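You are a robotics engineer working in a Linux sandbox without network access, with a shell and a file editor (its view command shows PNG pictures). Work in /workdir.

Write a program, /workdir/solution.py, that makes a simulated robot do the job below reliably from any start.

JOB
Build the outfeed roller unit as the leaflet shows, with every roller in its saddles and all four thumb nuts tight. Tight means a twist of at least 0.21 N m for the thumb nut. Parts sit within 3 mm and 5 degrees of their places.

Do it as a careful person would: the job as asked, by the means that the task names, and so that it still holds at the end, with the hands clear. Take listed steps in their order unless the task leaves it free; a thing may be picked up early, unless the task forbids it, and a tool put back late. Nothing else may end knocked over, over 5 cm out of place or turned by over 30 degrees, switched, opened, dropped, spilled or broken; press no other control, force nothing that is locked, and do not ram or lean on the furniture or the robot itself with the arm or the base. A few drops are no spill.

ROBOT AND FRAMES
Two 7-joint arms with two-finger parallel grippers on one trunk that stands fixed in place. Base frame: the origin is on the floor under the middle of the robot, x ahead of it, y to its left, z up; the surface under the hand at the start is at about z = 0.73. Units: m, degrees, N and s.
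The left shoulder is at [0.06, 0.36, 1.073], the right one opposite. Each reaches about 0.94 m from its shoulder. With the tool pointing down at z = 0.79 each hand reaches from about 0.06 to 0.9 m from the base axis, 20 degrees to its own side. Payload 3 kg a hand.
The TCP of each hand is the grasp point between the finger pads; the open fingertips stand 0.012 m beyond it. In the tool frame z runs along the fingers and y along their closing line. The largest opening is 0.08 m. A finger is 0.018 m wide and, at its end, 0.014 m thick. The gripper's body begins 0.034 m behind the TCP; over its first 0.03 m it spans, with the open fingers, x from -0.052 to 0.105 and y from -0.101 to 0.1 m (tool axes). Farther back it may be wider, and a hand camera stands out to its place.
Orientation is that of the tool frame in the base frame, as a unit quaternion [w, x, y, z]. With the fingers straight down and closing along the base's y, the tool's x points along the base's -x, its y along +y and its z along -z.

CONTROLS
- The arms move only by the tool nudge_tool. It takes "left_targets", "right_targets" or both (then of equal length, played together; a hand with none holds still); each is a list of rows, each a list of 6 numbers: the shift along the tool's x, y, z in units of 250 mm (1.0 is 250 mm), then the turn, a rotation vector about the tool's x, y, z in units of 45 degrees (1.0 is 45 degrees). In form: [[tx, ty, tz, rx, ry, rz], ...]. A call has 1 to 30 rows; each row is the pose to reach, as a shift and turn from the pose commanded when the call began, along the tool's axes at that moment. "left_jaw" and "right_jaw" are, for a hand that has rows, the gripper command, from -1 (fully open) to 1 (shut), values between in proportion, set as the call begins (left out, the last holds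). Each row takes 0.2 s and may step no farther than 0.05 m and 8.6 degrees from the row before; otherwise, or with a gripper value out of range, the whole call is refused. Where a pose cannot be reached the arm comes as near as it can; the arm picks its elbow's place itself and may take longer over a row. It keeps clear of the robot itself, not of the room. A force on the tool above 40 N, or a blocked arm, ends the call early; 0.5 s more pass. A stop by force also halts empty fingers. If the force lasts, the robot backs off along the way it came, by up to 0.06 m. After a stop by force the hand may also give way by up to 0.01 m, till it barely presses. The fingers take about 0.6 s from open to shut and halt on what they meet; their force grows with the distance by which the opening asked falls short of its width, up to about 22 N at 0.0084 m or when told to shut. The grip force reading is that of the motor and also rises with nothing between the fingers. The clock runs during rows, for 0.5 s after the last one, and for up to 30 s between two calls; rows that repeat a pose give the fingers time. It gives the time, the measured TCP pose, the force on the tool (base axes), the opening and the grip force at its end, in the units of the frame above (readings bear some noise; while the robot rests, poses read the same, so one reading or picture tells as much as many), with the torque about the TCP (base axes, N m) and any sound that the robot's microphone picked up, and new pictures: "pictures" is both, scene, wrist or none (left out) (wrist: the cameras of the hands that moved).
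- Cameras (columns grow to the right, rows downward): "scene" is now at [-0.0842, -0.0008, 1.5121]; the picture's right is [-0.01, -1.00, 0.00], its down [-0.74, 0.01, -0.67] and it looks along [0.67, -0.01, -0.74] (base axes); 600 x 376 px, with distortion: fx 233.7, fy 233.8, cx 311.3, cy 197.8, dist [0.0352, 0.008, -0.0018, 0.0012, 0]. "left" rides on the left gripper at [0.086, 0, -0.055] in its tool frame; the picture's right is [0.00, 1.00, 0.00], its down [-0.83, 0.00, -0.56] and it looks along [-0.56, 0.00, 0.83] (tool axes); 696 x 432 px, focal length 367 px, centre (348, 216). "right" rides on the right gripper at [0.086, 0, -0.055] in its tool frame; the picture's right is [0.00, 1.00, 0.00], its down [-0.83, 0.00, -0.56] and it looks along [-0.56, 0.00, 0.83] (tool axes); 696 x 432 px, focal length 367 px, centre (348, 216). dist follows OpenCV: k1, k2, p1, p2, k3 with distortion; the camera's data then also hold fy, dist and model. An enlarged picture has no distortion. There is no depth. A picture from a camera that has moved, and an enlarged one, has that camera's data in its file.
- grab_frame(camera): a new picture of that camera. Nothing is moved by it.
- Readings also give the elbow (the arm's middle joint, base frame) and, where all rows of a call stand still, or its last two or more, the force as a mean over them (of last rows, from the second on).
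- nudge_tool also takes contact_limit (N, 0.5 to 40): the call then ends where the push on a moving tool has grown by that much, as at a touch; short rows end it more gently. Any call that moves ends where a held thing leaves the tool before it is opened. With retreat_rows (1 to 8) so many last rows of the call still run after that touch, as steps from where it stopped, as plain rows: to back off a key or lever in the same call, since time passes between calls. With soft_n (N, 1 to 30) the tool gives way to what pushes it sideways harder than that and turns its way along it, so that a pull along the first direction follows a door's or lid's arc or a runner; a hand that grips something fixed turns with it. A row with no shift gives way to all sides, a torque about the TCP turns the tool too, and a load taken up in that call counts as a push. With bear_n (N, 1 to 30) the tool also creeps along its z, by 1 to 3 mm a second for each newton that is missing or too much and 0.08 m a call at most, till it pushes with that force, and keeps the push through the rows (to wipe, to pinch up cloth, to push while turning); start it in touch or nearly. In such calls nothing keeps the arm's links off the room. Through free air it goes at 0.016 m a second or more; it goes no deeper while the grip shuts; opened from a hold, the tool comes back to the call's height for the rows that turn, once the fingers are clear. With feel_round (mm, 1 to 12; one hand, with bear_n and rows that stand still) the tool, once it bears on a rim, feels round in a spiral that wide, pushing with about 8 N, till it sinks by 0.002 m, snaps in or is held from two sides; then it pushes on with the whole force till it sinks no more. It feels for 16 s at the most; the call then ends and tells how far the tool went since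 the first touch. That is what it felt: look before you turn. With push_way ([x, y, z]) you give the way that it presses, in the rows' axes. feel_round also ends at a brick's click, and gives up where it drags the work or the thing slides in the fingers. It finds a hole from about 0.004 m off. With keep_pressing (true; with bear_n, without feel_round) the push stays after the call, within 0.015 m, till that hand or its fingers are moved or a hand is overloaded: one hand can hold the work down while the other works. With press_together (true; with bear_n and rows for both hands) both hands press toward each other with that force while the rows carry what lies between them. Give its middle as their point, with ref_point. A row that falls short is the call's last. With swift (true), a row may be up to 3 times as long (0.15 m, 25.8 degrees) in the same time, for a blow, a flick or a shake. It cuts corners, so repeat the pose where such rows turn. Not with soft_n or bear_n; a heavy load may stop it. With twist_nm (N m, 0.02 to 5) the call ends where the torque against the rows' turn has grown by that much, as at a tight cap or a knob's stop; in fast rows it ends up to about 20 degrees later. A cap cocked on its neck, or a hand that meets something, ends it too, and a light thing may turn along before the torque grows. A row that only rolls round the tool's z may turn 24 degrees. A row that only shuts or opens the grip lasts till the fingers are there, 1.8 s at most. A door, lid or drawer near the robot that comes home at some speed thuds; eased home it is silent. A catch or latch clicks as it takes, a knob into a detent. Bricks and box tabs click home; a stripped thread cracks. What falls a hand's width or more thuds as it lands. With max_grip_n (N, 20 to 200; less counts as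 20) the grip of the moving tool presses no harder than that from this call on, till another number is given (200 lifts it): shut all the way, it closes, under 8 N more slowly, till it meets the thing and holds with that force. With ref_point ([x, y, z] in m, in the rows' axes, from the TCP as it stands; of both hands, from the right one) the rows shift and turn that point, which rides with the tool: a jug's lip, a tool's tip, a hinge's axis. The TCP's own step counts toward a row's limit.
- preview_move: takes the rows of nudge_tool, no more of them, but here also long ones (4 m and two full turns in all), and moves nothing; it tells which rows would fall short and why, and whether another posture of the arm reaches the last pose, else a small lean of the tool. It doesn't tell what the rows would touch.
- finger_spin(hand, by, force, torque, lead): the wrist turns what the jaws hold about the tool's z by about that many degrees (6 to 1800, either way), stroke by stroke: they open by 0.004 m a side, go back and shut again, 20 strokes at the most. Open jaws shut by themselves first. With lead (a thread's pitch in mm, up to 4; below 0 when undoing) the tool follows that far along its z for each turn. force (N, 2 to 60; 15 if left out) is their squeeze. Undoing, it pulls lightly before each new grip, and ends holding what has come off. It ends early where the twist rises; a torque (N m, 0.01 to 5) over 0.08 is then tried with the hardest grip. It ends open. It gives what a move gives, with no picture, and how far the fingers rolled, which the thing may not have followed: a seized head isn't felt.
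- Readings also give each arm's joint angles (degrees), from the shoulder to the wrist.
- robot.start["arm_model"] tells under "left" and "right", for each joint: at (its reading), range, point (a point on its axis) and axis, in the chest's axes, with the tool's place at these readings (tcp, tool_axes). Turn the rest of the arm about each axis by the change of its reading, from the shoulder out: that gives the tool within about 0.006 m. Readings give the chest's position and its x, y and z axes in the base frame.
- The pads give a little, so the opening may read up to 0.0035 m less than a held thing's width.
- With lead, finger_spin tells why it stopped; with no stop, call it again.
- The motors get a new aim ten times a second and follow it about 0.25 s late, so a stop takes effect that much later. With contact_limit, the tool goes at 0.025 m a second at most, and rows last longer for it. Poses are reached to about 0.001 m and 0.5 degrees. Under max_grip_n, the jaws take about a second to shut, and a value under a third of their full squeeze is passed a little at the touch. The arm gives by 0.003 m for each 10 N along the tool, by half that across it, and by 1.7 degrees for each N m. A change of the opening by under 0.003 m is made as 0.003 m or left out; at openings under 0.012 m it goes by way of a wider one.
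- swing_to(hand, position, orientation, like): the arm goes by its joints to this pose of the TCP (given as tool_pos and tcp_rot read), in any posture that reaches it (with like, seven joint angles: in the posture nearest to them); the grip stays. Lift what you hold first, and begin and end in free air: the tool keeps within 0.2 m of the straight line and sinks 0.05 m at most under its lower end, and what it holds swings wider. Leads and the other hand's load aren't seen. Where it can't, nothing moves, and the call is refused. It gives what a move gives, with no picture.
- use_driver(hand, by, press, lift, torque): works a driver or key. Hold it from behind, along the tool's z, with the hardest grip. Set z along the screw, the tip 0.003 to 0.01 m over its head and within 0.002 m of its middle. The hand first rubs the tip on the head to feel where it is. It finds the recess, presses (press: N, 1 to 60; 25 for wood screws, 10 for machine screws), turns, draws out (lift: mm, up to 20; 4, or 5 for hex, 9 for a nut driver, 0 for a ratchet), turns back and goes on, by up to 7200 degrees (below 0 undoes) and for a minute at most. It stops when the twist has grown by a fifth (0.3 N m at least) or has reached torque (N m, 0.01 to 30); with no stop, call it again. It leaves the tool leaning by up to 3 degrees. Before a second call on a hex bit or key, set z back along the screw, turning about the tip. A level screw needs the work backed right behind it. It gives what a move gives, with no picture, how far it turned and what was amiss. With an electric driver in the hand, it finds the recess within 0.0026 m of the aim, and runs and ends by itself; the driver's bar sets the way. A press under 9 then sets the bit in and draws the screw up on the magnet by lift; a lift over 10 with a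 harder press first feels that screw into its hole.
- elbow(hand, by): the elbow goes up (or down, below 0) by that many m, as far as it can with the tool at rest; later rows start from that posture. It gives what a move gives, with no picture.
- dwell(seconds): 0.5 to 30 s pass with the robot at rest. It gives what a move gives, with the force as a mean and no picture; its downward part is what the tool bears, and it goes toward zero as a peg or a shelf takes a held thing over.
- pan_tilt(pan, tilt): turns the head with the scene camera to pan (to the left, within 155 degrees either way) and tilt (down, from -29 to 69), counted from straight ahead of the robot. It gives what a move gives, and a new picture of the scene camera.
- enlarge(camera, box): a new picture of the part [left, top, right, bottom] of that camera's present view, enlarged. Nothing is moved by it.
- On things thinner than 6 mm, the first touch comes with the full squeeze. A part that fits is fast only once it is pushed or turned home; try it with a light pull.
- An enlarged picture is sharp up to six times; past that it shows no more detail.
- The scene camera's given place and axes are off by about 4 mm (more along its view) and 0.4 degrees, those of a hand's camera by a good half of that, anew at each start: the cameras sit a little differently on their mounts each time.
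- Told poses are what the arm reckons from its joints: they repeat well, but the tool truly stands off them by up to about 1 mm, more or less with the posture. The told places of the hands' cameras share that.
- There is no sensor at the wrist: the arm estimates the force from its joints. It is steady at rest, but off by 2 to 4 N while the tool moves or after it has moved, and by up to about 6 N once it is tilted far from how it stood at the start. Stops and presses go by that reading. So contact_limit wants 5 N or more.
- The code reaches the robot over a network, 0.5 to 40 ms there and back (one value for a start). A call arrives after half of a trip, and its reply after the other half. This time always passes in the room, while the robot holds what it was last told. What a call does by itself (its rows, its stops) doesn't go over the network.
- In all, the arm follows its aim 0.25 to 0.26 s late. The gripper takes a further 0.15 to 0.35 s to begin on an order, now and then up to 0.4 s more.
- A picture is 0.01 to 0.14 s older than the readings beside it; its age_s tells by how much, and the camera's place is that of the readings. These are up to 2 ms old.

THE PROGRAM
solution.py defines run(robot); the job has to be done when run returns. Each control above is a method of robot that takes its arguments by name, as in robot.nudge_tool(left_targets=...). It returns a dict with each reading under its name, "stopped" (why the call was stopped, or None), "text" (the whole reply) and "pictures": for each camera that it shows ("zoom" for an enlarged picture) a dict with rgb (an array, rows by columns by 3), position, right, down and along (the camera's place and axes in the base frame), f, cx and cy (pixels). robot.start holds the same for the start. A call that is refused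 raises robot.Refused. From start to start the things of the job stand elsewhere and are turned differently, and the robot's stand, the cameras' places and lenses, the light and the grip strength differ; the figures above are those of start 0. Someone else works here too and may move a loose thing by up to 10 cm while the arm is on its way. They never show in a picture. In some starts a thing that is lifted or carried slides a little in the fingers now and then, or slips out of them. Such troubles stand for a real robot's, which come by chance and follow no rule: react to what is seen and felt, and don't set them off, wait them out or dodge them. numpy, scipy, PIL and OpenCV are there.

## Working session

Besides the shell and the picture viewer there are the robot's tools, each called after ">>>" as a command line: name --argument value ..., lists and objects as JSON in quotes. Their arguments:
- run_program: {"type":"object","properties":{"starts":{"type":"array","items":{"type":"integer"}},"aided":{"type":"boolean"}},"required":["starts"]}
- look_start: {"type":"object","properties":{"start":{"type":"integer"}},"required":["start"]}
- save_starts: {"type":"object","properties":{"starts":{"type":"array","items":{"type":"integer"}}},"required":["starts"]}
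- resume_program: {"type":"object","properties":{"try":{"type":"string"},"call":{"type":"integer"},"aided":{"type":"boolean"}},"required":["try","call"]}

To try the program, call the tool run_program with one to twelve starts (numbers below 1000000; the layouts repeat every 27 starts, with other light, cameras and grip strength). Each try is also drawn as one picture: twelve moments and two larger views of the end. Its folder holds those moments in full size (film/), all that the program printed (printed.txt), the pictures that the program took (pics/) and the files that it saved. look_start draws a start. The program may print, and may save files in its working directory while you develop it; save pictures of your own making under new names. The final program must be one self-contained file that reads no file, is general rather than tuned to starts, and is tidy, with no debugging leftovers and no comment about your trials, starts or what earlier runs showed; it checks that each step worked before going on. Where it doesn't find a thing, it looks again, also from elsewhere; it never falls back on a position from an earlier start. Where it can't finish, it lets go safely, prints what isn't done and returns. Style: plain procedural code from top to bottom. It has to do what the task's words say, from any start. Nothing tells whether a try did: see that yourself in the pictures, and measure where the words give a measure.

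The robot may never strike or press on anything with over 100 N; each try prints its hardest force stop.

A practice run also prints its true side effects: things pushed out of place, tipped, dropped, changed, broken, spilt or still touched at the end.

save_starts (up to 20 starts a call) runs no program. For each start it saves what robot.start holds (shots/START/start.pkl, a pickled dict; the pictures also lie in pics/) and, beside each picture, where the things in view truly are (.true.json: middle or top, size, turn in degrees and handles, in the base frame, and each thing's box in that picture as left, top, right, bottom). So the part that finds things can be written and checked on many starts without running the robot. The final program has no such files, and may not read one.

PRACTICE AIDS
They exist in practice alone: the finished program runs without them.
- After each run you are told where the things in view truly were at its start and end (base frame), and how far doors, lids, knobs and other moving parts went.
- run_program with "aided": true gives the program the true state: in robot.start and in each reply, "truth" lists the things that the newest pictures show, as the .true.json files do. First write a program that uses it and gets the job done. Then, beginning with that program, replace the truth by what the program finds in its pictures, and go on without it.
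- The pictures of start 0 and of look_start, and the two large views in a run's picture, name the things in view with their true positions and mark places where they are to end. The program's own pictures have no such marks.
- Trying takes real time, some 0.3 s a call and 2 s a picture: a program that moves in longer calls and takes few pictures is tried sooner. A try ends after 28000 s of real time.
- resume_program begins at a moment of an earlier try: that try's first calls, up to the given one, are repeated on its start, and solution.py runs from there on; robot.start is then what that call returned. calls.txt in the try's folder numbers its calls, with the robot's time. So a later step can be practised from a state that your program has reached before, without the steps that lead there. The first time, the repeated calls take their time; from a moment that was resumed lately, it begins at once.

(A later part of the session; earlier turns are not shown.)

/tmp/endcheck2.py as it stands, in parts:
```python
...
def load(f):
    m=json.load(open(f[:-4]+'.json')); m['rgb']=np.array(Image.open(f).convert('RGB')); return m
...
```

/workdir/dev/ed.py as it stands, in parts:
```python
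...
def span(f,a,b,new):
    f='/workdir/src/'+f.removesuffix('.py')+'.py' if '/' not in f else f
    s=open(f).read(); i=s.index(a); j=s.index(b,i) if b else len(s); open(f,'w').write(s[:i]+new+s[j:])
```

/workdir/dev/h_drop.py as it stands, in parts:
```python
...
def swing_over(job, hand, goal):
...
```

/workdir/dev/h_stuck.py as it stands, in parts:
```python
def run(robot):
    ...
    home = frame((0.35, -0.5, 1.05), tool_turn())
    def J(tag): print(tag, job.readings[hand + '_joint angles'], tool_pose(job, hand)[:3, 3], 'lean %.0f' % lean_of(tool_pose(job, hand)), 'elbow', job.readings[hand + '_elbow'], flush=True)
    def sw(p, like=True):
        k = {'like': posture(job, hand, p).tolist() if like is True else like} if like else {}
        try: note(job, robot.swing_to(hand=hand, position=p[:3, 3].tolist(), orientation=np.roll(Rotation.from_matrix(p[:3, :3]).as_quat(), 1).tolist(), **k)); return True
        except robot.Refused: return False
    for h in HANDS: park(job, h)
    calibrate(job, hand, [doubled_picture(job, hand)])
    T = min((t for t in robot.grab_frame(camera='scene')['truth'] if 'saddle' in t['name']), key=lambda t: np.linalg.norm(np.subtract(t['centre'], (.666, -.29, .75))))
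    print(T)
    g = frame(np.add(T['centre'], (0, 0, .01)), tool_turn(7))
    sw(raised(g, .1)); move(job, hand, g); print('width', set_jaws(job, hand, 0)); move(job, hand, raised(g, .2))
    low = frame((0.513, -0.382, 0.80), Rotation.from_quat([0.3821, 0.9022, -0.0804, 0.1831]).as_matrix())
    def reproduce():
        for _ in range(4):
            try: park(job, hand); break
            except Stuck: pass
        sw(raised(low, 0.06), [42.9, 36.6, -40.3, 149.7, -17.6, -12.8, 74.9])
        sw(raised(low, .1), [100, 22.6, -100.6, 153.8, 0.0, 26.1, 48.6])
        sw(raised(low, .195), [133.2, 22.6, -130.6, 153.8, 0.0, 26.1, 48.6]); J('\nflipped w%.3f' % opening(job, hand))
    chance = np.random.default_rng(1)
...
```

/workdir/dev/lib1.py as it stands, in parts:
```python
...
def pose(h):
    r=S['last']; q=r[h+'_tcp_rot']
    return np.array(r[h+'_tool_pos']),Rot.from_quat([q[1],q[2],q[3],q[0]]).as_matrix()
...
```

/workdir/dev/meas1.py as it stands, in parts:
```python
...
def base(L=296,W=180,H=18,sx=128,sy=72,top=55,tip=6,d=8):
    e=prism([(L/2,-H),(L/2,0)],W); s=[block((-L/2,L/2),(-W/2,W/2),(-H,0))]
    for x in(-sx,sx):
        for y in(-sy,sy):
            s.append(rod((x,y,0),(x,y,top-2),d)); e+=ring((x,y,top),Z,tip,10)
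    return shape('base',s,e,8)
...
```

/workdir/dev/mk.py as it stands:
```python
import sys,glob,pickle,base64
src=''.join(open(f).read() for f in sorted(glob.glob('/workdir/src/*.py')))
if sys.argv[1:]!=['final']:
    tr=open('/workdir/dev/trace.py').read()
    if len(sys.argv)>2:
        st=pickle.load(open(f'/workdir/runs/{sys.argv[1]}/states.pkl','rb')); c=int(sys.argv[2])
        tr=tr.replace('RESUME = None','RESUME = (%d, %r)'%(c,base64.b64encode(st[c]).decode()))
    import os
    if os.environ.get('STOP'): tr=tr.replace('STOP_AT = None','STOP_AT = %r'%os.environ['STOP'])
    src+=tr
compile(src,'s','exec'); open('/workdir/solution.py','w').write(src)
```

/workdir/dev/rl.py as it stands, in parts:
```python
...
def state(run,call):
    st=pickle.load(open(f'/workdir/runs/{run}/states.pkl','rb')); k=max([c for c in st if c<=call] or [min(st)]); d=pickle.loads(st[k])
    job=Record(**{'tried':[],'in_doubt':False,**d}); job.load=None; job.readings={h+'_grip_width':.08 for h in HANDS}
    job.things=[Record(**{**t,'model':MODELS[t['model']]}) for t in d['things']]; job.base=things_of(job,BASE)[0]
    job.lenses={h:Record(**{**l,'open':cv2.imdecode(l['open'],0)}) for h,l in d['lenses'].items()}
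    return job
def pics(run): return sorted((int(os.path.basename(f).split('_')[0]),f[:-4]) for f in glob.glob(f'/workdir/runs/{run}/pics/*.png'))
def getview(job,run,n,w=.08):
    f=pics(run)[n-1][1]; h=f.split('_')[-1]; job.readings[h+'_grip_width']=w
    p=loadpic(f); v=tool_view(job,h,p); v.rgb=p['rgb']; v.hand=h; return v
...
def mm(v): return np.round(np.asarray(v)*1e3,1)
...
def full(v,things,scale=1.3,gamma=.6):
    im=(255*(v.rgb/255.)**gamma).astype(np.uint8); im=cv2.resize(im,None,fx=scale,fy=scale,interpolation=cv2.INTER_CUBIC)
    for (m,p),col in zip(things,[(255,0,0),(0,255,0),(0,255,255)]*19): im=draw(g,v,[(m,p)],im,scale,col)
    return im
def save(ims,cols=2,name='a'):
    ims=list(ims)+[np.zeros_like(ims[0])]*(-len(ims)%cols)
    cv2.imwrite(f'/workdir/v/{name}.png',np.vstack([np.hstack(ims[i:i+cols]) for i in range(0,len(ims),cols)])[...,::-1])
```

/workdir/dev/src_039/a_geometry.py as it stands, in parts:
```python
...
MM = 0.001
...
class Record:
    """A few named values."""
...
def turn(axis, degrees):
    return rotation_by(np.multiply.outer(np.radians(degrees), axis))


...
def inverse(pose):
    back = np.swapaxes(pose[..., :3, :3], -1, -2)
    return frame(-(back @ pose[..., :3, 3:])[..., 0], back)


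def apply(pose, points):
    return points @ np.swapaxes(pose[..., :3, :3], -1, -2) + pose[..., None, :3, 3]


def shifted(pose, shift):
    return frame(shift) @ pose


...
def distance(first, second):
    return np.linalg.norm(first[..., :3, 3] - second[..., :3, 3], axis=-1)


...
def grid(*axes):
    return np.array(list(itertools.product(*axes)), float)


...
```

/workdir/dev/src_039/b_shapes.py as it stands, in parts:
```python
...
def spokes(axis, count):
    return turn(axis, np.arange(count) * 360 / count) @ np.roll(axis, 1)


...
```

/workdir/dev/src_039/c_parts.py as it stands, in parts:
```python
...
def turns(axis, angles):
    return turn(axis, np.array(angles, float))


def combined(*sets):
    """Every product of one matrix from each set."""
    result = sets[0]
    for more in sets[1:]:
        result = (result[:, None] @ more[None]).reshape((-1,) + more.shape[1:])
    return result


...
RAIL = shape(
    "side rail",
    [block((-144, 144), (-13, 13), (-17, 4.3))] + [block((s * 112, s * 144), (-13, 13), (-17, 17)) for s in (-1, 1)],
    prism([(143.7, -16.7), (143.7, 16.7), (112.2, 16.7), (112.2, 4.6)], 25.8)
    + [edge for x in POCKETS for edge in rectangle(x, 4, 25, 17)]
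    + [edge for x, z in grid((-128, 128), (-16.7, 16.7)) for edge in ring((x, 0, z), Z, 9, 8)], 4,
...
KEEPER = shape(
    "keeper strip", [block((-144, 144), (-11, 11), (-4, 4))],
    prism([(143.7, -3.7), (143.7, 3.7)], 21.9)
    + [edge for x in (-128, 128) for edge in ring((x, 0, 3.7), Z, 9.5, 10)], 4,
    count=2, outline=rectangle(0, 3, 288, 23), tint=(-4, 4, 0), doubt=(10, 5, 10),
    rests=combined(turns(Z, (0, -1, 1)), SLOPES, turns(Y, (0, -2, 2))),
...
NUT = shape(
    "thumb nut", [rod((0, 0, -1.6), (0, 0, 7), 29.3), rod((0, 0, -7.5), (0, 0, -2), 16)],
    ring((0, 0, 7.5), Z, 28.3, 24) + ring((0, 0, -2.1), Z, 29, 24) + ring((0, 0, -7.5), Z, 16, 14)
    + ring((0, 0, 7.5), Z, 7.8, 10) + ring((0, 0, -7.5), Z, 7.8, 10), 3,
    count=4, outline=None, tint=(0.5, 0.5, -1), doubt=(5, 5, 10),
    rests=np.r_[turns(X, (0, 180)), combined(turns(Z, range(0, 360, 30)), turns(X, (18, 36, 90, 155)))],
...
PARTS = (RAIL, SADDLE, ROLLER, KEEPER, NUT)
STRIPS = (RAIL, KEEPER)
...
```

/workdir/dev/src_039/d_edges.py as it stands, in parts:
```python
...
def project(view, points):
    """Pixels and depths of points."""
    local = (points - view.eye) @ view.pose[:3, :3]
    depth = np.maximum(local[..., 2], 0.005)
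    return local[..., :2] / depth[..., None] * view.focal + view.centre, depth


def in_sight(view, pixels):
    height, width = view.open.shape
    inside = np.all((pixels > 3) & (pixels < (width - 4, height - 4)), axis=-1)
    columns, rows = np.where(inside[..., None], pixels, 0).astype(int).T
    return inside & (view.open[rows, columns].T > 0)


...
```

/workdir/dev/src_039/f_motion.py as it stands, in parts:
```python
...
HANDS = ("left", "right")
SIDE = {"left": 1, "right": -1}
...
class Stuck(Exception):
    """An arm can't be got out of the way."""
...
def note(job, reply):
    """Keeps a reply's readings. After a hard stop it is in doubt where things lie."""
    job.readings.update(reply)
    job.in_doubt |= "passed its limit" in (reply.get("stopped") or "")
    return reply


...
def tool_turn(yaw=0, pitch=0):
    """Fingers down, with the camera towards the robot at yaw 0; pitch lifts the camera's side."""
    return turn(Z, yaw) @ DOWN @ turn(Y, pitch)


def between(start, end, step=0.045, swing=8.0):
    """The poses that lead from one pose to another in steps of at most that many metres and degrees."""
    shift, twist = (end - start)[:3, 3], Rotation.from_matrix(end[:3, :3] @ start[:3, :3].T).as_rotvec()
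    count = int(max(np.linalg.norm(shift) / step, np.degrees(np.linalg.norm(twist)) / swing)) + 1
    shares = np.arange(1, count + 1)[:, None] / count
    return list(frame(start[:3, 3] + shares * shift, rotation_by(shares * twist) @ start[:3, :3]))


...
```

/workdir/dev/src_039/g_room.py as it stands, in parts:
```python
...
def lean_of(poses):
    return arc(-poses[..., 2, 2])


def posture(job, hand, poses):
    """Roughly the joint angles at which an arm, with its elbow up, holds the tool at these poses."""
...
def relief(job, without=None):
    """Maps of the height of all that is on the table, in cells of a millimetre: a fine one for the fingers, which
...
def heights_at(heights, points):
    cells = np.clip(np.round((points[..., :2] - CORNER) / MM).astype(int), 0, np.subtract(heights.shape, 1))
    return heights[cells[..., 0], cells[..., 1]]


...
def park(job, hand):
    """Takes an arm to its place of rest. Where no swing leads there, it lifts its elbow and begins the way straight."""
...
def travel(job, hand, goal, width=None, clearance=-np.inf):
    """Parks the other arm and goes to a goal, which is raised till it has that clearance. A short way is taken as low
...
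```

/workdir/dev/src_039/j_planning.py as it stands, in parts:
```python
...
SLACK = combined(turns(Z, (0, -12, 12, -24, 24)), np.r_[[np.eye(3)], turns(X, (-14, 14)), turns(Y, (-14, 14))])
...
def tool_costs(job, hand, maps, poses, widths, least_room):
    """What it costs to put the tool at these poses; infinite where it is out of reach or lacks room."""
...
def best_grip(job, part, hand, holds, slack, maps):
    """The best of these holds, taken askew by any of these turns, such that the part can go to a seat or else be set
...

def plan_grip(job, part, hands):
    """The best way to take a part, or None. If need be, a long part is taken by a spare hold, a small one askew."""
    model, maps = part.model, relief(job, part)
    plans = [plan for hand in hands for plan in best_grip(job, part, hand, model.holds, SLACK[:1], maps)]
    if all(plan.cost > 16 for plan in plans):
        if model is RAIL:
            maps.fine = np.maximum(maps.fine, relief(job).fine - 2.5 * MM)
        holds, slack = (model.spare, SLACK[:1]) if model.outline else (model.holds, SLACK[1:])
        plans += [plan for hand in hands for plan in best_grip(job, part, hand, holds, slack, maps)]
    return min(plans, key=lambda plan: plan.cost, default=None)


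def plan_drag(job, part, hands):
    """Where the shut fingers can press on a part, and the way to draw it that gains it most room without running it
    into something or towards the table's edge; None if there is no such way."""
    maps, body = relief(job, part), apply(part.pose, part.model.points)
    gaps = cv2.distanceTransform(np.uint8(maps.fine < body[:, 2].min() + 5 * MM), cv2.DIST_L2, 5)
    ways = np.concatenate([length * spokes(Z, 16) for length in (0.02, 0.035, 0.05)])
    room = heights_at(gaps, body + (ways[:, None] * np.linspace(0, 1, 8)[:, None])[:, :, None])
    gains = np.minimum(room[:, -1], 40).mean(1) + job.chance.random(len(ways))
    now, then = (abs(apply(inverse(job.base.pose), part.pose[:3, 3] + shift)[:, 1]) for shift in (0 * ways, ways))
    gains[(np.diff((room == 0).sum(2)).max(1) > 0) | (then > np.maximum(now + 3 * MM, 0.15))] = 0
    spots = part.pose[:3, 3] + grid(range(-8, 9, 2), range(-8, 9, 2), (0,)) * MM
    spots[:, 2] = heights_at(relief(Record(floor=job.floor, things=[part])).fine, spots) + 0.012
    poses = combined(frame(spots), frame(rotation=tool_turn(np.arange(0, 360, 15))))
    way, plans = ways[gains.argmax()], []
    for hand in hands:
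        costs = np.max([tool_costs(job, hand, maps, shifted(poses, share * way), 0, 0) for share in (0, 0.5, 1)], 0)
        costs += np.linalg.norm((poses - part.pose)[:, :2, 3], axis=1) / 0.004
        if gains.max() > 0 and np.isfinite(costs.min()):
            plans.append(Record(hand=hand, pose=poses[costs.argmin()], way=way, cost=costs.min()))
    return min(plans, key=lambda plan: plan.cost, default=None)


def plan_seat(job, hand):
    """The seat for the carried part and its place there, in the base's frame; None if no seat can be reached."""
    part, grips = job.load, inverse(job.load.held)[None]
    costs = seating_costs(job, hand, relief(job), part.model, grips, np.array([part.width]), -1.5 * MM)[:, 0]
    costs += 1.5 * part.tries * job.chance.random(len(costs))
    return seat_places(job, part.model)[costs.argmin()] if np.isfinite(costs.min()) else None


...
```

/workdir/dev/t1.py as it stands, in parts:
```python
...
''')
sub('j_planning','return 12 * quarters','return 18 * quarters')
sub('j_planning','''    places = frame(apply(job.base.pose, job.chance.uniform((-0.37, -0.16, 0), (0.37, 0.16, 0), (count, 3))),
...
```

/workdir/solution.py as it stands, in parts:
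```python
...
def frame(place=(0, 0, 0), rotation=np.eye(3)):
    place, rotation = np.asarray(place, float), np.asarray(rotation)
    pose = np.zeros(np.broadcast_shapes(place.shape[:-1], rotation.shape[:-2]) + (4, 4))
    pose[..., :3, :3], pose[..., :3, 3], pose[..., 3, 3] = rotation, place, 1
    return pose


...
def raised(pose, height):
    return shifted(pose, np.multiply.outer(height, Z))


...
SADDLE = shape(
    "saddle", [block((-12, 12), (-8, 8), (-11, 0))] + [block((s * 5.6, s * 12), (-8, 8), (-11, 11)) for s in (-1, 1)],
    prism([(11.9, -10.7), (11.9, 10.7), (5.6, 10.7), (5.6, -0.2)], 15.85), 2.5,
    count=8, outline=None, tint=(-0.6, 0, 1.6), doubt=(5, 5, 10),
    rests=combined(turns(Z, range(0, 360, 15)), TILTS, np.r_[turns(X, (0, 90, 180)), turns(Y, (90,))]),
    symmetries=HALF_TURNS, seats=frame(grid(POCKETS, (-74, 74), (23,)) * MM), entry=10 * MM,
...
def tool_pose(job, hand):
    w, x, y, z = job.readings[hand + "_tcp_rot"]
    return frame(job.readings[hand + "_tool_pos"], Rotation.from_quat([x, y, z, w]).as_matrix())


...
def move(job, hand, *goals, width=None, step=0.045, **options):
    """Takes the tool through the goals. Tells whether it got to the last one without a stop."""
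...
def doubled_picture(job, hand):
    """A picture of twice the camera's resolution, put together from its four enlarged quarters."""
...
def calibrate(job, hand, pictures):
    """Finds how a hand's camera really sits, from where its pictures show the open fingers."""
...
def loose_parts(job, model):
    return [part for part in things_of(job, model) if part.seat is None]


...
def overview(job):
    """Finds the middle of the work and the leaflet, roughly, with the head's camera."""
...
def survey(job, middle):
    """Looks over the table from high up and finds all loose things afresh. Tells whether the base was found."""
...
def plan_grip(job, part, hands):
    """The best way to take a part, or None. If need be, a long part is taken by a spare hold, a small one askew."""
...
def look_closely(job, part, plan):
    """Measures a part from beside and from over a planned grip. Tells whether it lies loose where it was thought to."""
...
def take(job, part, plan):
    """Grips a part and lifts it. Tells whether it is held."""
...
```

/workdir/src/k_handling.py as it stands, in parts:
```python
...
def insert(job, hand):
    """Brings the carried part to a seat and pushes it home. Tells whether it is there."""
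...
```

```bash
cd /workdir && python3 - <<'EOF'
s=open('dev/h_stuck.py').read()
a=s.index("    T = min((t"); b=s.index("    low = frame(")
s=s[:a]+"""    calibrate(job, 'left', [doubled_picture(job, 'left')])
    survey(job, overview(job))
    for part in sorted(loose_parts(job, SADDLE), key=lambda p: np.linalg.norm(p.pose[:3, 3] - (.512, -.383, .738))):
        rough = plan_grip(job, part, [hand])
        plan = plan_grip(job, part, [hand]) if rough and look_closely(job, part, rough) else None
        if plan and take(job, part, plan): break
    J('taken'); move(job, hand, raised(tool_pose(job, hand), .2)); J('risen')
"""+s[b:]
open('dev/h_stuck.py','w').write(s)
EOF
cp dev/solution_040.py solution.py && cat dev/h_stuck.py >> solution.py
```

```text
(no output)
```

>>> run_program --starts '[192]' --aided true

```text
start 192: the program ran to its end; ended at 285 s after 192 calls; force stops 0; side effects: or saddle1 is still touched; picture: runs/045_start192/film.png
truly, at the start (base frame, m): side rail middle [0.581, -0.09, 0.756], turned -90.0 degrees; keeper strip middle [0.71, -0.402, 0.753], turned 0.0 degrees; side rail middle [0.923, -0.181, 0.743], turned 90.0 degrees; keeper strip middle [0.71, -0.457, 0.753], turned 0.0 degrees; nylon saddle middle [0.507, -0.236, 0.738], turned -87.0 degrees; nylon saddle middle [0.512, -0.383, 0.738], turned -136.0 degrees; nylon saddle middle [0.666, -0.29, 0.75], turned 7.0 degrees; nylon saddle middle [0.609, -0.271, 0.75], turned 7.0 degrees; nylon saddle middle [0.607, -0.509, 0.741], turned 163.0 degrees; nylon saddle middle [0.811, -0.514, 0.738], turned -175.0 degrees; nylon saddle middle [0.505, -0.099, 0.738], turned -89.0 degrees; nylon saddle middle [0.545, -0.329, 0.75], turned -132.0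 degrees; steel roller middle [0.585, 0.191, 0.759], turned 0.0 degrees; steel roller middle [0.655, 0.191, 0.759], turned 0.0 degrees; steel roller middle [0.725, 0.191, 0.759], turned 0.0 degrees; steel roller middle [0.868, 0.169, 0.757], turned -162.0 degrees
truly, at the end (base frame, m): side rail middle [0.581, -0.09, 0.756], turned -90.0 degrees; keeper strip middle [0.71, -0.402, 0.753], turned 0.0 degrees; side rail middle [0.923, -0.181, 0.743], turned 90.0 degrees; keeper strip middle [0.71, -0.457, 0.753], turned 0.0 degrees; nylon saddle middle [0.507, -0.236, 0.738], turned -87.0 degrees; nylon saddle middle [0.346, -0.5, 1.031], turned -90.0 degrees; nylon saddle middle [0.666, -0.29, 0.75], turned 7.0 degrees; nylon saddle middle [0.609, -0.271, 0.75], turned 7.0 degrees; nylon saddle middle [0.607, -0.509, 0.741], turned 163.0 degrees; nylon saddle middle [0.811, -0.514, 0.738], turned -175.0 degrees; nylon saddle middle [0.505, -0.099, 0.738], turned -89.0 degrees; nylon saddle middle [0.545, -0.329, 0.75], turned -132.0 degrees; steel roller middle [0.585, 0.191, 0.759], turned 0.0 degrees; steel roller middle [0.655, 0.191, 0.759], turned 0.0 degrees; steel roller middle [0.725, 0.191, 0.759], turned 0.0 degrees; steel roller middle [0.868, 0.169, 0.757], turned -162.0 degrees
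```

```bash
cd /workdir && cp dev/solution_040.py solution.py; cat runs/045_start192/printed.txt | sed 's/ elbow \[.*//' | cut -c1-130
```

```text
taken [42.6, 27.5, -47.7, 147.5, -56.1, -4.7, 103.9] [ 0.51 -0.38  0.79] lean 22
risen [44.2, -20.7, -44.6, 150.1, -51.0, 40.0, 84.6] [ 0.51 -0.38  0.99] lean 22

flipped w0.023 [131.4, 23.9, -128.4, 153.9, 2.2, 25.9, 47.2] [ 0.51 -0.38  0.99] lean 23
home like False
home any True
after [107.7, 54.2, -137.7, 156.7, 34.9, 72.7, -56.1] [ 0.35 -0.5   1.05] lean 0
home like False
after [107.7, 54.2, -137.7, 156.7, 34.9, 72.7, -56.1] [ 0.35 -0.5   1.05] lean 0

flipped w0.023 [131.3, 23.7, -128.2, 153.7, 1.5, 26.2, 47.8] [ 0.51 -0.38  0.99] lean 23
same place True
after [-17.4, -15.9, 17.5, 152.7, -25.8, 28.9, 67.2] [ 0.51 -0.38  0.99] lean 23
home like True
after [-25.5, -40.6, -0.3, 158.9, -0.1, 61.8, -25.2] [ 0.35 -0.5   1.05] lean 0

flipped w0.023 [131.1, 23.9, -128.1, 153.7, 1.9, 26.0, 47.4] [ 0.51 -0.38  1.  ] lean 23
accepted 0 [ 0.55 -0.17  1.03] [ 21.05  -0.52  -0.   125.69  -0.    54.83 -32.78]
home like True
after [-25.6, -40.8, -0.2, 159.0, -0.2, 61.7, -25.5] [ 0.35 -0.5   1.05] lean 0

flipped w0.023 [131.4, 23.8, -128.4, 153.6, 2.2, 26.2, 47.1] [ 0.51 -0.38  1.  ] lean 23
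accepted 2 [ 0.5  -0.23  1.06] [ 15.92 -14.87   0.   136.6    0.    58.27  21.5 ]
home like True
after [-25.5, -40.6, -0.3, 158.8, -0.3, 61.9, -25.3] [ 0.35 -0.5   1.05] lean 0

flipped w0.023 [131.9, 23.7, -129.0, 153.9, 2.0, 26.0, 47.0] [ 0.51 -0.38  1.  ] lean 23
accepted 2 [ 0.69 -0.26  1.11] [ 9.02 14.33  0.   94.14  0.   71.53 35.79]
home like True
after [-25.5, -40.9, -0.2, 159.2, -0.3, 61.5, -25.4] [ 0.35 -0.5   1.05] lean 0

flipped w0.023 [131.3, 23.6, -128.5, 153.6, 1.5, 26.3, 47.7] [ 0.51 -0.38  0.99] lean 23
straight (0.6, -0.4, 1.05) True
out [128.1, -0.2, -132.3, 121.7, -0.1, 58.1, -4.0] [ 0.6  -0.4   1.05] lean 0
elbow [128.1, -0.1, -132.3, 121.7, -0.1, 58.0, -4.0] [ 0.6  -0.4   1.05] lean 0
home like True
after [-25.5, -40.5, -0.4, 158.8, -0.2, 61.9, -25.7] [ 0.35 -0.5   1.05] lean 0

flipped w0.023 [131.5, 23.7, -128.6, 153.7, 1.7, 26.2, 47.3] [ 0.51 -0.38  1.  ] lean 23
straight (0.55, -0.45, 1.1) True
out [126.1, 13.0, -139.2, 125.2, 9.5, 65.0, -17.6] [ 0.55 -0.45  1.1 ] lean 0
elbow [126.1, 13.0, -139.2, 125.2, 9.5, 64.9, -17.6] [ 0.55 -0.45  1.1 ] lean 0
home like False
after [126.1, 13.0, -139.2, 125.2, 9.5, 64.9, -17.6] [ 0.55 -0.45  1.1 ] lean 0

flipped w0.023 [131.6, 23.7, -128.7, 153.8, 2.3, 26.0, 46.8] [ 0.51 -0.38  1.  ] lean 23
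straight (0.65, -0.36, 1.0) True
out [132.8, -17.5, -129.8, 114.2, -16.3, 55.5, 11.5] [ 0.65 -0.36  1.  ] lean 0
elbow [149.4, -13.4, -147.8, 114.6, -8.8, 54.3, 6.5] [ 0.65 -0.36  1.  ] lean 0
home like True
after [-25.3, -40.6, -0.5, 158.9, -0.1, 61.7, -25.7] [ 0.35 -0.5   1.05] lean 0
                                                                                                                                  
```

```bash
cd /workdir && cat dev/ed.py | head -20; cat dev/rl.py | head -60; grep -n "def park" -A12 src/*.py | head -20
```

```text
def sub(f,old,new):
    f='/workdir/src/'+f.removesuffix('.py')+'.py' if '/' not in f else f
    s=open(f).read(); assert old in s,(f,old[:60]); open(f,'w').write(s.replace(old,new))
def span(f,a,b,new):
    f='/workdir/src/'+f.removesuffix('.py')+'.py' if '/' not in f else f
    s=open(f).read(); i=s.index(a); j=s.index(b,i) if b else len(s); open(f,'w').write(s[:i]+new+s[j:])
import sys; sys.path.insert(0,'/workdir/dev')
from d10 import *
import cv2
np.set_printoptions(precision=2,suppress=True,linewidth=200)
MODELS = {m.name: m for m in (*PARTS, BASE, MAT, RACK, STICKS, LEAFLET)}
def state(run,call):
    st=pickle.load(open(f'/workdir/runs/{run}/states.pkl','rb')); k=max([c for c in st if c<=call] or [min(st)]); d=pickle.loads(st[k])
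    job=Record(**{'tried':[],'in_doubt':False,**d}); job.load=None; job.readings={h+'_grip_width':.08 for h in HANDS}
    job.things=[Record(**{**t,'model':MODELS[t['model']]}) for t in d['things']]; job.base=things_of(job,BASE)[0]
    job.lenses={h:Record(**{**l,'open':cv2.imdecode(l['open'],0)}) for h,l in d['lenses'].items()}
    return job
def pics(run): return sorted((int(os.path.basename(f).split('_')[0]),f[:-4]) for f in glob.glob(f'/workdir/runs/{run}/pics/*.png'))
def getview(job,run,n,w=.08):
    f=pics(run)[n-1][1]; h=f.split('_')[-1]; job.readings[h+'_grip_width']=w
    p=loadpic(f); v=tool_view(job,h,p); v.rgb=p['rgb']; v.hand=h; return v
def crop(v,things,at,half=70,scale=4,gamma=.6,mask=True):
    im=(255*(v.rgb/255.)**gamma).astype(np.uint8)
    if mask: im=np.where(v.open[...,None]>0,im,im//2+np.uint8([0,0,50]))
    im=cv2.resize(im,None,fx=scale,fy=scale,interpolation=cv2.INTER_CUBIC)
    for (m,p),col in zip(things,[(255,0,0),(0,255,0),(0,255,255)]*9): im=draw(g,v,[(m,p)],im,scale,col)
    c=project(v,np.asarray(at))[0]; x,y=(np.clip(c,half,np.array(v.open.shape[::-1])-half)*scale).astype(int); h=half*scale
    return im[y-h:y+h,x-h:x+h]
def mm(v): return np.round(np.asarray(v)*1e3,1)
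def rv(R): return np.round(Rotation.from_matrix(R).as_rotvec(degrees=True),2)
def logview(run,pv):
    f=pics(run)[pv['n']-1][1]; p=loadpic(f); v=make_view(p); vars(v).update({k:x for k,x in pv.items() if k not in('levels','open')}); v.open=cv2.imdecode(pv['open'],0); v.rgb=p['rgb']; return v
def logthings(ts): return [Record(**{**t,'model':MODELS[t['model']]}) for t in ts]
def loadlog(run): return pickle.load(open(f'/workdir/runs/{run}/log.pkl','rb'))
def full(v,things,scale=1.3,gamma=.6):
    im=(255*(v.rgb/255.)**gamma).astype(np.uint8); im=cv2.resize(im,None,fx=scale,fy=scale,interpolation=cv2.INTER_CUBIC)
    for (m,p),col in zip(things,[(255,0,0),(0,255,0),(0,255,255)]*19): im=draw(g,v,[(m,p)],im,scale,col)
    return im
def save(ims,cols=2,name='a'):
    ims=list(ims)+[np.zeros_like(ims[0])]*(-len(ims)%cols)
    cv2.imwrite(f'/workdir/v/{name}.png',np.vstack([np.hstack(ims[i:i+cols]) for i in range(0,len(ims),cols)])[...,::-1])
src/g_room.py:136:def park(job, hand):
src/g_room.py-137-    """Takes an arm to its place of rest. Where no swing leads there, it lifts its elbow and begins the way straight."""
src/g_room.py-138-    home = frame((0.35, 0.5 * SIDE[hand], 1.05), tool_turn())
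src/g_room.py-139-    for _ in range(4):
src/g_room.py-140-        if distance(tool_pose(job, hand), home) < 0.02 or swing_over(job, hand, home) and move(job, hand, home):
src/g_room.py-141-            return
src/g_room.py-142-        note(job, job.robot.elbow(hand=hand, by=0.3))
src/g_room.py-143-        start = tool_pose(job, hand)
src/g_room.py-144-        move(job, hand, raised(start, 0.05), *between(raised(start, 0.05), raised(home, 0.05))[:4])
src/g_room.py-145-    raise Stuck(f"the {hand} arm doesn't get to its place of rest")
src/g_room.py-146-
src/g_room.py-147-
src/g_room.py-148-def travel(job, hand, goal, width=None, clearance=-np.inf):
```

```bash
cd /workdir && cp -r src dev/src_040 && cat > /tmp/e1.py <<'EOF'
import sys; sys.path.insert(0,'/workdir/dev')
from ed import *
span('g_room','def park(job, hand):','def travel(','''def park(job, hand):
    """Takes an arm to its place of rest. Where no swing leads there, it goes straight for a bit, towards a place ahead
    of its shoulder where it turns about most freely, and takes up its usual posture."""
    home, ahead = (frame((x, y * SIDE[hand], z), tool_turn()) for x, y, z in ((0.35, 0.5, 1.05), (0.6, 0.4, 1.07)))
    for _ in range(8):
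        if distance(tool_pose(job, hand), home) < 0.02 or swing_over(job, hand, home) and move(job, hand, home):
            return
        note(job, job.robot.elbow(hand=hand, by=0.3))
        start = raised(tool_pose(job, hand), 0.05)
        move(job, hand, start, *between(start, ahead)[:4])
        swing_over(job, hand, tool_pose(job, hand))
    raise Stuck(f"the {hand} arm doesn't get to its place of rest")


''')
EOF
python3 /tmp/e1.py && python3 dev/mk.py && cat > /tmp/v1.py <<'EOF'
import sys; sys.path.insert(0,'/workdir/dev')
from rl import *
ims=[]
for run,call,model in (('041_start193',666,KEEPER),('041_start189',1134,NUT)):
    job=state(run,call); part=loose_parts(job,model)[0]
    print(run,mm(part.pose[:3,3]),part.pose[:3,:3],'base',mm(job.base.pose[:3,3]))
    for t in job.things:
        if t.model in PARTS and t.seat is None: print('  ',t.model.name,mm(t.pose[:3,3]),t.pose[2,:3])
    best=[]
    for i,(n,f) in enumerate(pics(run)):
        if f.endswith(('left','right')) and i>(205 if model is KEEPER else 340):
            m=json.load(open(f+'.json')); best.append((np.linalg.norm(np.array(m['position'])-part.pose[:3,3]),i+1))
    k=0
    for d,i in sorted(best):
        v=getview(job,run,i)
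        if in_sight(v,project(v,part.pose[None,:3,3])[0])[0]:
            ims.append(full(v,[(model,part.pose)],.9)); k+=1
            if k==2: break
save(ims)
EOF
./py /tmp/v1.py
```

```text
041_start193 [ 618.5 -138.1  747.3] [[ 0.75 -0.58 -0.31]
 [ 0.66  0.67  0.35]
 [ 0.   -0.47  0.88]] base [568.4  58.3 756.8]
   thumb nut [ 632.6 -192.8  746.4] [-0.02  0.01  1.  ]
   thumb nut [ 654.6 -146.6  746.7] [0.   0.04 1.  ]
   thumb nut [ 759.8 -186.8  737.8] [-0.02  0.02  1.  ]
   thumb nut [ 551.6 -360.1  737.4] [-0.  0.  1.]
   keeper strip [ 618.5 -138.1  747.3] [ 0.   -0.47  0.88]
041_start189 [625.   50.9 771.2] [[ 1.   -0.    0.03]
 [ 0.03  0.02 -1.  ]
 [ 0.    1.    0.02]] base [664.6  55.5 758. ]
   thumb nut [625.   50.9 771.2] [0.   1.   0.02]
```

View /workdir/v/a.png

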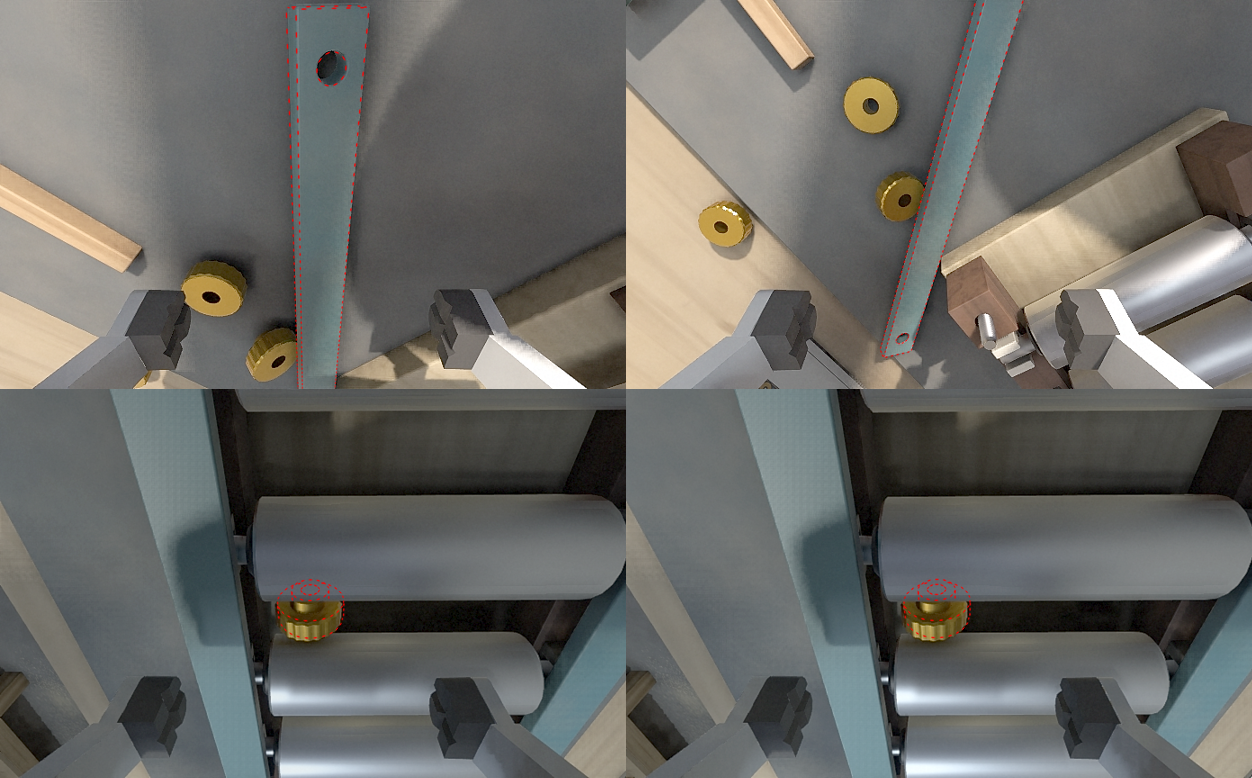

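```bash
cd /workdir && cat > /tmp/e2.py <<'EOF'
import sys; sys.path.insert(0,'/workdir/dev')
from ed import *
span('j_planning','def plan_grip(','def plan_drag(','''def plan_grip(job, part, hands):
    """The best way to take a part, or None. If need be, a long part is taken by a spare hold and a small one askew,
    as is at last a strip that leans on something."""
    model, maps = part.model, relief(job, part)
    plans = [plan for hand in hands for plan in best_grip(job, part, hand, model.holds, SLACK[:1], maps)]
    if all(plan.cost > 16 for plan in plans):
        if model is RAIL:
            maps.fine = np.maximum(maps.fine, relief(job).fine - 2.5 * MM)
        holds, slack = (model.spare, SLACK[:1]) if model.outline else (model.holds, SLACK[1:])
        plans += [plan for hand in hands for plan in best_grip(job, part, hand, holds, slack, maps)]
    if not plans and model in STRIPS:
        holds, slack = model.holds + model.spare, turns(part.pose[:3, 0], (-14, 14, -28, 28))
        plans = [plan for hand in hands for plan in best_grip(job, part, hand, holds, slack, relief(job, part))]
    return min(plans, key=lambda plan: plan.cost, default=None)


''')
EOF
python3 /tmp/e2.py && python3 dev/mk.py && cat > /tmp/v2.py <<'EOF'
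import sys,time; sys.path.insert(0,'/workdir/dev')
from rl import *
def show(p): return None if p is None else '%s c%.1f w%.0f+%.0f lean %.0f held %s'%(p.hand,p.cost,p.width*1e3,(p.opening-p.width)*1e3,lean_of(p.pose),mm(p.held[:3,3]))
for call in (633,666,747,754,823,897):
    job=state('041_start193',call); part=min(loose_parts(job,KEEPER),key=lambda p:abs(p.pose[1,3]+.138)); t=time.time()
    p=plan_grip(job,part,HANDS); print(call,mm(part.pose[:3,3]),part.pose[2,:3],show(p),p and mm(p.pose[:3,3]),'%.1fs'%(time.time()-t))
job=state('041_start189',1134); part=loose_parts(job,NUT)[0]; p0=part.pose
for dx in (0,10,20,40):
  for dy in (0,3,6):
    part.pose=shifted(p0,np.array([dx,dy,0])*MM); d=plan_drag(job,part,HANDS)
    print(dx,dy,show(plan_grip(job,part,HANDS)),d and mm(d.way))
part.pose=p0
maps, body = relief(job, part), apply(part.pose, part.model.points)
gaps = cv2.distanceTransform(np.uint8(maps.fine < body[:, 2].min() + 5 * MM), cv2.DIST_L2, 5)
ways = np.concatenate([length * spokes(Z, 16) for length in (0.02, 0.035, 0.05)])
room = heights_at(gaps, body + (ways[:, None] * np.linspace(0, 1, 8)[:, None])[:, :, None])
for w,r in zip(ways[:32],room): print(mm(w),(r==0).sum(1),np.minimum(r[-1],40).mean().round(1))
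EOF
./py /tmp/v2.py
```

```text
633 [ 618.5 -138.1  747.9] [ 0.   -0.47  0.88] right c20.4 w22+25 lean 0 held [-60.  -0.   8.] [ 573.2 -177.5  755.9] 2.4s
666 [ 618.5 -138.1  747.3] [ 0.   -0.47  0.88] right c20.3 w22+25 lean 0 held [-60.  -0.   8.] [ 573.2 -177.5  755.3] 2.1s
747 [ 619.2 -138.8  743.4] [-0.01 -0.07  1.  ] right c3.2 w22+25 lean 4 held [-62.  -0.  10.] [ 572.4 -179.2  754.2] 0.4s
754 [ 617.9 -138.1  746.8] [-0.    0.19  0.98] right c17.3 w22+25 lean 8 held [-59.5  -0.   17.8] [ 571.3 -177.9  756.7] 2.1s
823 [ 618.6 -138.2  746.2] [0.   0.24 0.97] right c16.5 w22+25 lean 22 held [-55.4  -0.  -13. ] [ 576.3 -175.1  755.4] 2.0s
897 [ 617.9 -138.9  748.6] [ 0.   -0.44  0.9 ] right c23.2 w22+25 lean 23 held [-55.4  -0.  -13. ] [ 575.7 -175.9  757.8] 2.1s
0 0 None None
0 3 None [20.  0.  0.]
0 6 None [20.  0.  0.]
10 0 None None
10 3 None [20.  0.  0.]
10 6 None [35.  0.  0.]
20 0 right c30.4 w29+11 lean 1 held [ 4.  -0.   5.5] None
20 3 right c28.9 w29+11 lean 1 held [-0.  -0.   5.5] [50.  0.  0.]
20 6 None [-20.   0.   0.]
40 0 right c29.0 w29+25 lean 1 held [ 4. -0.  3.] None
40 3 right c28.0 w29+25 lean 1 held [-0. -0.  8.] [-20.   0.   0.]
40 6 right c21.0 w29+25 lean 7 held [-0. -0. 10.] [35.  0.  0.]
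[20.  0.  0.] [22 22 22 22 24 28 29 30] 5.4
[18.5  7.7  0. ] [22  0  0  0  0  0  0  0] 5.4
[14.1 14.1  0. ] [22  0  0  0 10 24 24 48] 3.9
[ 7.7 18.5  0. ] [22  0  0  3 24 37 48 48] 2.1
[ 0. 20.  0.] [22  0  0 24 24 48 48 48] 1.4
[-7.7 18.5  0. ] [22  0  0 13 24 41 48 50] 1.6
[-14.1  14.1   0. ] [22  0  0  5 33 34 39 52] 2.1
[-18.5   7.7   0. ] [22  0  2  8 12 20 27 48] 2.1
[-20.   0.   0.] [22 22 20 27 30 32 39 48] 1.8
[-18.5  -7.7   0. ] [22 34 32 36 38 44 47 54] 1.2
[-14.1 -14.1   0. ] [22 34 32 35 38 54 58 62] 0.3
[ -7.7 -18.5   0. ] [22 34 34 34 52 54 80 80] 0.0
[ -0. -20.   0.] [22 34 34 34 58 58 82 82] 0.0
[  7.7 -18.5   0. ] [22 34 34 34 58 58 82 82] 0.0
[ 14.1 -14.1   0. ] [22 34 34 34 34 58 58 58] 0.3
[18.5 -7.7  0. ] [22 34 34 34 34 34 34 34] 2.9
[35.  0.  0.] [22 22 22 28 30 33 34 34] 5.2
[32.3 13.4  0. ] [22  0  0  0  0 24 24 34] 4.4
[24.7 24.7  0. ] [22  0  0 24 48 48 48 82] 0.0
[13.4 32.3  0. ] [22  0 24 45 48 64 82 82] 0.0
[ 0. 35.  0.] [22  0 24 48 48 82 82 82] 0.0
[-13.4  32.3   0. ] [22  0 24 47 50 75 80 80] 0.0
[-24.7  24.7   0. ] [22  0 10 35 52 58 60 78] 0.0
[-32.3  13.4   0. ] [22  0 12 21 48 60 66 74] 0.1
[-35.   0.   0.] [22 18 26 34 48 60 70 82] 0.0
[-32.3 -13.4   0. ] [22 32 38 45 54 67 78 76] 0.1
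[-24.7 -24.7   0. ] [22 34 36 55 62 78 72 80] 0.0
[-13.4 -32.3   0. ] [22 34 39 56 80 79 76 79] 0.0
[ -0. -35.   0.] [22 34 56 75 82 82 82 82] 0.0
[ 13.4 -32.3   0. ] [22 34 43 58 82 82 82 82] 0.0
[ 24.7 -24.7   0. ] [22 34 34 58 58 82 82 82] 0.0
[ 32.3 -13.4   0. ] [22 34 34 34 34 55 58 58] 0.3
```

```bash
cd /workdir && cat > /tmp/e3.py <<'EOF'
import sys; sys.path.insert(0,'/workdir/dev')
from ed import *
span('j_planning','    gains = np.minimum(room[:, -1], 40)','def plan_seat(','''    gains, blocked = np.minimum(room[:, -1], 40).mean(1) + job.chance.random(len(ways)), (room == 0).mean(2)
    now, then = (abs(apply(inverse(job.base.pose), part.pose[:3, 3] + shift)[:, 1]) for shift in (0 * ways, ways))
    free = (blocked - np.minimum.accumulate(blocked, axis=1)).max(1) < 0.12
    free &= then < np.maximum(now + 3 * MM, 0.15)
    spots = part.pose[:3, 3] + grid(range(-8, 9, 2), range(-8, 9, 2), (0,)) * MM
    spots[:, 2] = heights_at(relief(Record(floor=job.floor, things=[part])).fine, spots) + 0.012
    poses = combined(frame(spots), frame(rotation=tool_turn(np.arange(0, 360, 15))))
    for way in ways[free][np.argsort(-gains[free])[:4]]:
        plans = []
        for hand in hands:
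            costs = np.max([tool_costs(job, hand, maps, shifted(poses, share * way), 0, 0) for share in (0, 0.5, 1)], 0)
            costs += np.linalg.norm((poses - part.pose)[:, :2, 3], axis=1) / 0.004
            if np.isfinite(costs.min()):
                plans.append(Record(hand=hand, pose=poses[costs.argmin()], way=way, cost=costs.min()))
        if plans:
            return min(plans, key=lambda plan: plan.cost)
    return None


''')
EOF
python3 /tmp/e3.py && python3 dev/mk.py && cat > /tmp/v3.py <<'EOF'
import sys,time; sys.path.insert(0,'/workdir/dev')
from rl import *
def show(p): return None if p is None else '%s c%.1f w%.0f+%.0f lean %.0f'%(p.hand,p.cost,p.width*1e3,(p.opening-p.width)*1e3,lean_of(p.pose))
for call in (1134,1215,1220,1300,1307,1393,1474):
    job=state('041_start189',call); part=loose_parts(job,NUT)[0]; t=time.time(); d=plan_drag(job,part,HANDS)
    print(call,mm(part.pose[:3,3]),d and (mm(d.way),mm((d.pose-part.pose)[:3,3]),d.pose[:2,1]),'%.1fs'%(time.time()-t))
job=state('041_start189',1134); part=loose_parts(job,NUT)[0]; p0=part.pose
print('flat in the gap')
for dx in (0,20,40):
  for dy in (4.5,10,16,30):
   for flip in (0,180):
    part.pose=frame(np.r_[p0[:2,3]+np.array([dx,dy])*MM,job.base.pose[2,3]+.0075],turn(X,flip)); d=plan_drag(job,part,HANDS)
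    print(dx,dy,flip,show(plan_grip(job,part,HANDS)),d and mm(d.way))
EOF
./py /tmp/v3.py; grep -B7 -A6 "passed its limit" runs/041_start188/printed.txt runs/041_start194/printed.txt -h | cut -c1-230
```

```text
1134 [625.   50.9 771.2] (array([20.,  0.,  0.]), array([ 0. ,  4. , 19.8]), array([ 1., -0.])) 0.5s
1215 [625.   50.2 771. ] (array([20.,  0.,  0.]), array([ 0. ,  4. , 19.8]), array([ 1., -0.])) 0.4s
1220 [624.1  50.2 771.4] (array([50.,  0.,  0.]), array([ 0. ,  4. , 19.8]), array([ 1., -0.])) 0.8s
1300 [624.3  49.8 771.9] (array([20.,  0.,  0.]), array([ 0. ,  4. , 19.9]), array([ 1., -0.])) 0.5s
1307 [624.4  50.  771. ] (array([35.,  0.,  0.]), array([ 0. ,  4. , 19.8]), array([ 1., -0.])) 0.4s
1393 [624.1  50.7 771.5] (array([20.,  0.,  0.]), array([ 0. ,  4. , 19.8]), array([ 1., -0.])) 0.3s
1474 [623.8  50.5 770.7] (array([20.,  0.,  0.]), array([ 0. ,  4. , 20.1]), array([ 1., -0.])) 0.3s
flat in the gap
0 4.5 0 None [20.  0.  0.]
0 4.5 180 None [20.  0.  0.]
0 10 0 None [20.  0.  0.]
0 10 180 None [20.  0.  0.]
0 16 0 None None
0 16 180 None None
0 30 0 None None
0 30 180 None None
20 4.5 0 None [-20.   0.   0.]
20 4.5 180 None [20.  0.  0.]
20 10 0 None [50.  0.  0.]
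20 10 180 None [50.  0.  0.]
20 16 0 None None
20 16 180 None None
20 30 0 None None
20 30 180 None None
40 4.5 0 left c2.8 w29+25 lean 0 [20.  0.  0.]
40 4.5 180 right c47.2 w29+25 lean 0 [35.  0.  0.]
40 10 0 right c12.5 w29+11 lean 0 [35.  0.  0.]
40 10 180 right c53.4 w29+25 lean 1 [35.  0.  0.]
40 16 0 None None
40 16 180 None None
40 30 0 None None
40 30 180 None None
[1010 c786 p254]    ends [-16.3 -16.9]
[1010 c786 p254]  insert True
[1015 c792 p256]   unit True [0.8 0.1 0. ] [-0.0, 0.0, -0.22]
[1015 c792 p256]  found True seat 1 sup 0.52 moved [ 1.1  0.7 -0.4] terr [1.5 0.3 0.3]
[1015 c792 p256] == thumb nut try 0 at [ 850 -237  740] up [-0.1  0.2  1. ] real 1855
[1023 c798 p258]  found True seat None sup 0.74 moved [0.4 0.3 0.2] 
[1023 c798 p258]  grip right c11.7 w29+25 lean 15 held [ 0.  -0.   5.5]
[1025 c800 p258]    STOP nudge_tool stopped in row 2 (right hand): the force on the tool passed its limit at 40 N (the readings are from after the stop); the commanded pose is now the me
[1027 c800 p258]    move right False err [-0.7 -0.4 -0.5] [-0.3  0.3 -0. ] goal [ 849 -237  745] lean 15 [10.7, 66.5, -2.4, 66.6, -1.0, 32.0, 10.6]
[1029 c802 p258]  take True
[1029 c803 p259]   load True w28.8 sup 0.58 d [-0.  0. -0.] [-0.  -0.1  0. ]
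[1029 c803 p259]   noseat [-0.8  0.   5.1] [  -0.  -150.1    0. ]
[1029 c803 p259]  insert False
[1040 c807 p259]    move right True err [0.8 0.4 1.9] [ 0.1 -0.   0.3] goal [ 664 -308  752] lean 9 [1.2, 42.4, 3.1, 105.2, 3.0, 40.5, -157.0]
--
[1610 c1028 p363]  grip right c2.3 w29+25 lean 0 held [ 0. -0. 10.]
[1616 c1032 p363]  take True
[1616 c1033 p364]   load True w27.8 sup 0.63 d [-0.3 -0.  -0.3] [-0.   0.6  0. ]
[1622 c1037 p365]   load True w27.8 sup 0.66 d [ 0. -0. -0.] [0. 0. 0.]
[1622 c1037 p365]   unit True [ 1.4 -0.  -0.2] [-0.0, -0.0, -0.06]
[1623 c1039 p366]   load True w27.8 sup 0.69 d [0.  0.1 0. ] [-0.  -0.1  0. ]
[1623 c1039 p366]   unit True [ 0.1 -0.1  0.1] [-0.0, -0.01, -0.07]
[1625 c1041 p366]    STOP nudge_tool stopped in row 3 (right hand): the force on the tool passed its limit at 40 N (the readings are from after the stop); the commanded pose is now the me
[1626 c1041 p366]    move right False err [-0.4  0.7  2. ] [ 0.1  0.1 -0.1] goal [742 -68 821] lean 1 [21.8, 52.5, 1.8, 75.0, -1.2, 53.1, -146.1]
[1626 c1041 p366]    pushed [0.8 1.3 0.1]
[1626 c1042 p367]   load True w27.8 sup 0.56 d [ 0.1 -0.   0.1] [ 0.  -0.1 -0. ]
[1626 c1042 p367]  insert True
[1626 c1043 p367]    spin 1170.0 7
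[1693 c1043 p367]    joints [21.8, 52.5, 1.8, 75.0, -1.2, 53.1, -146.1] [37.4, 54.8, -19.9, 74.8, 20.7, 54.2, 113.8]
```

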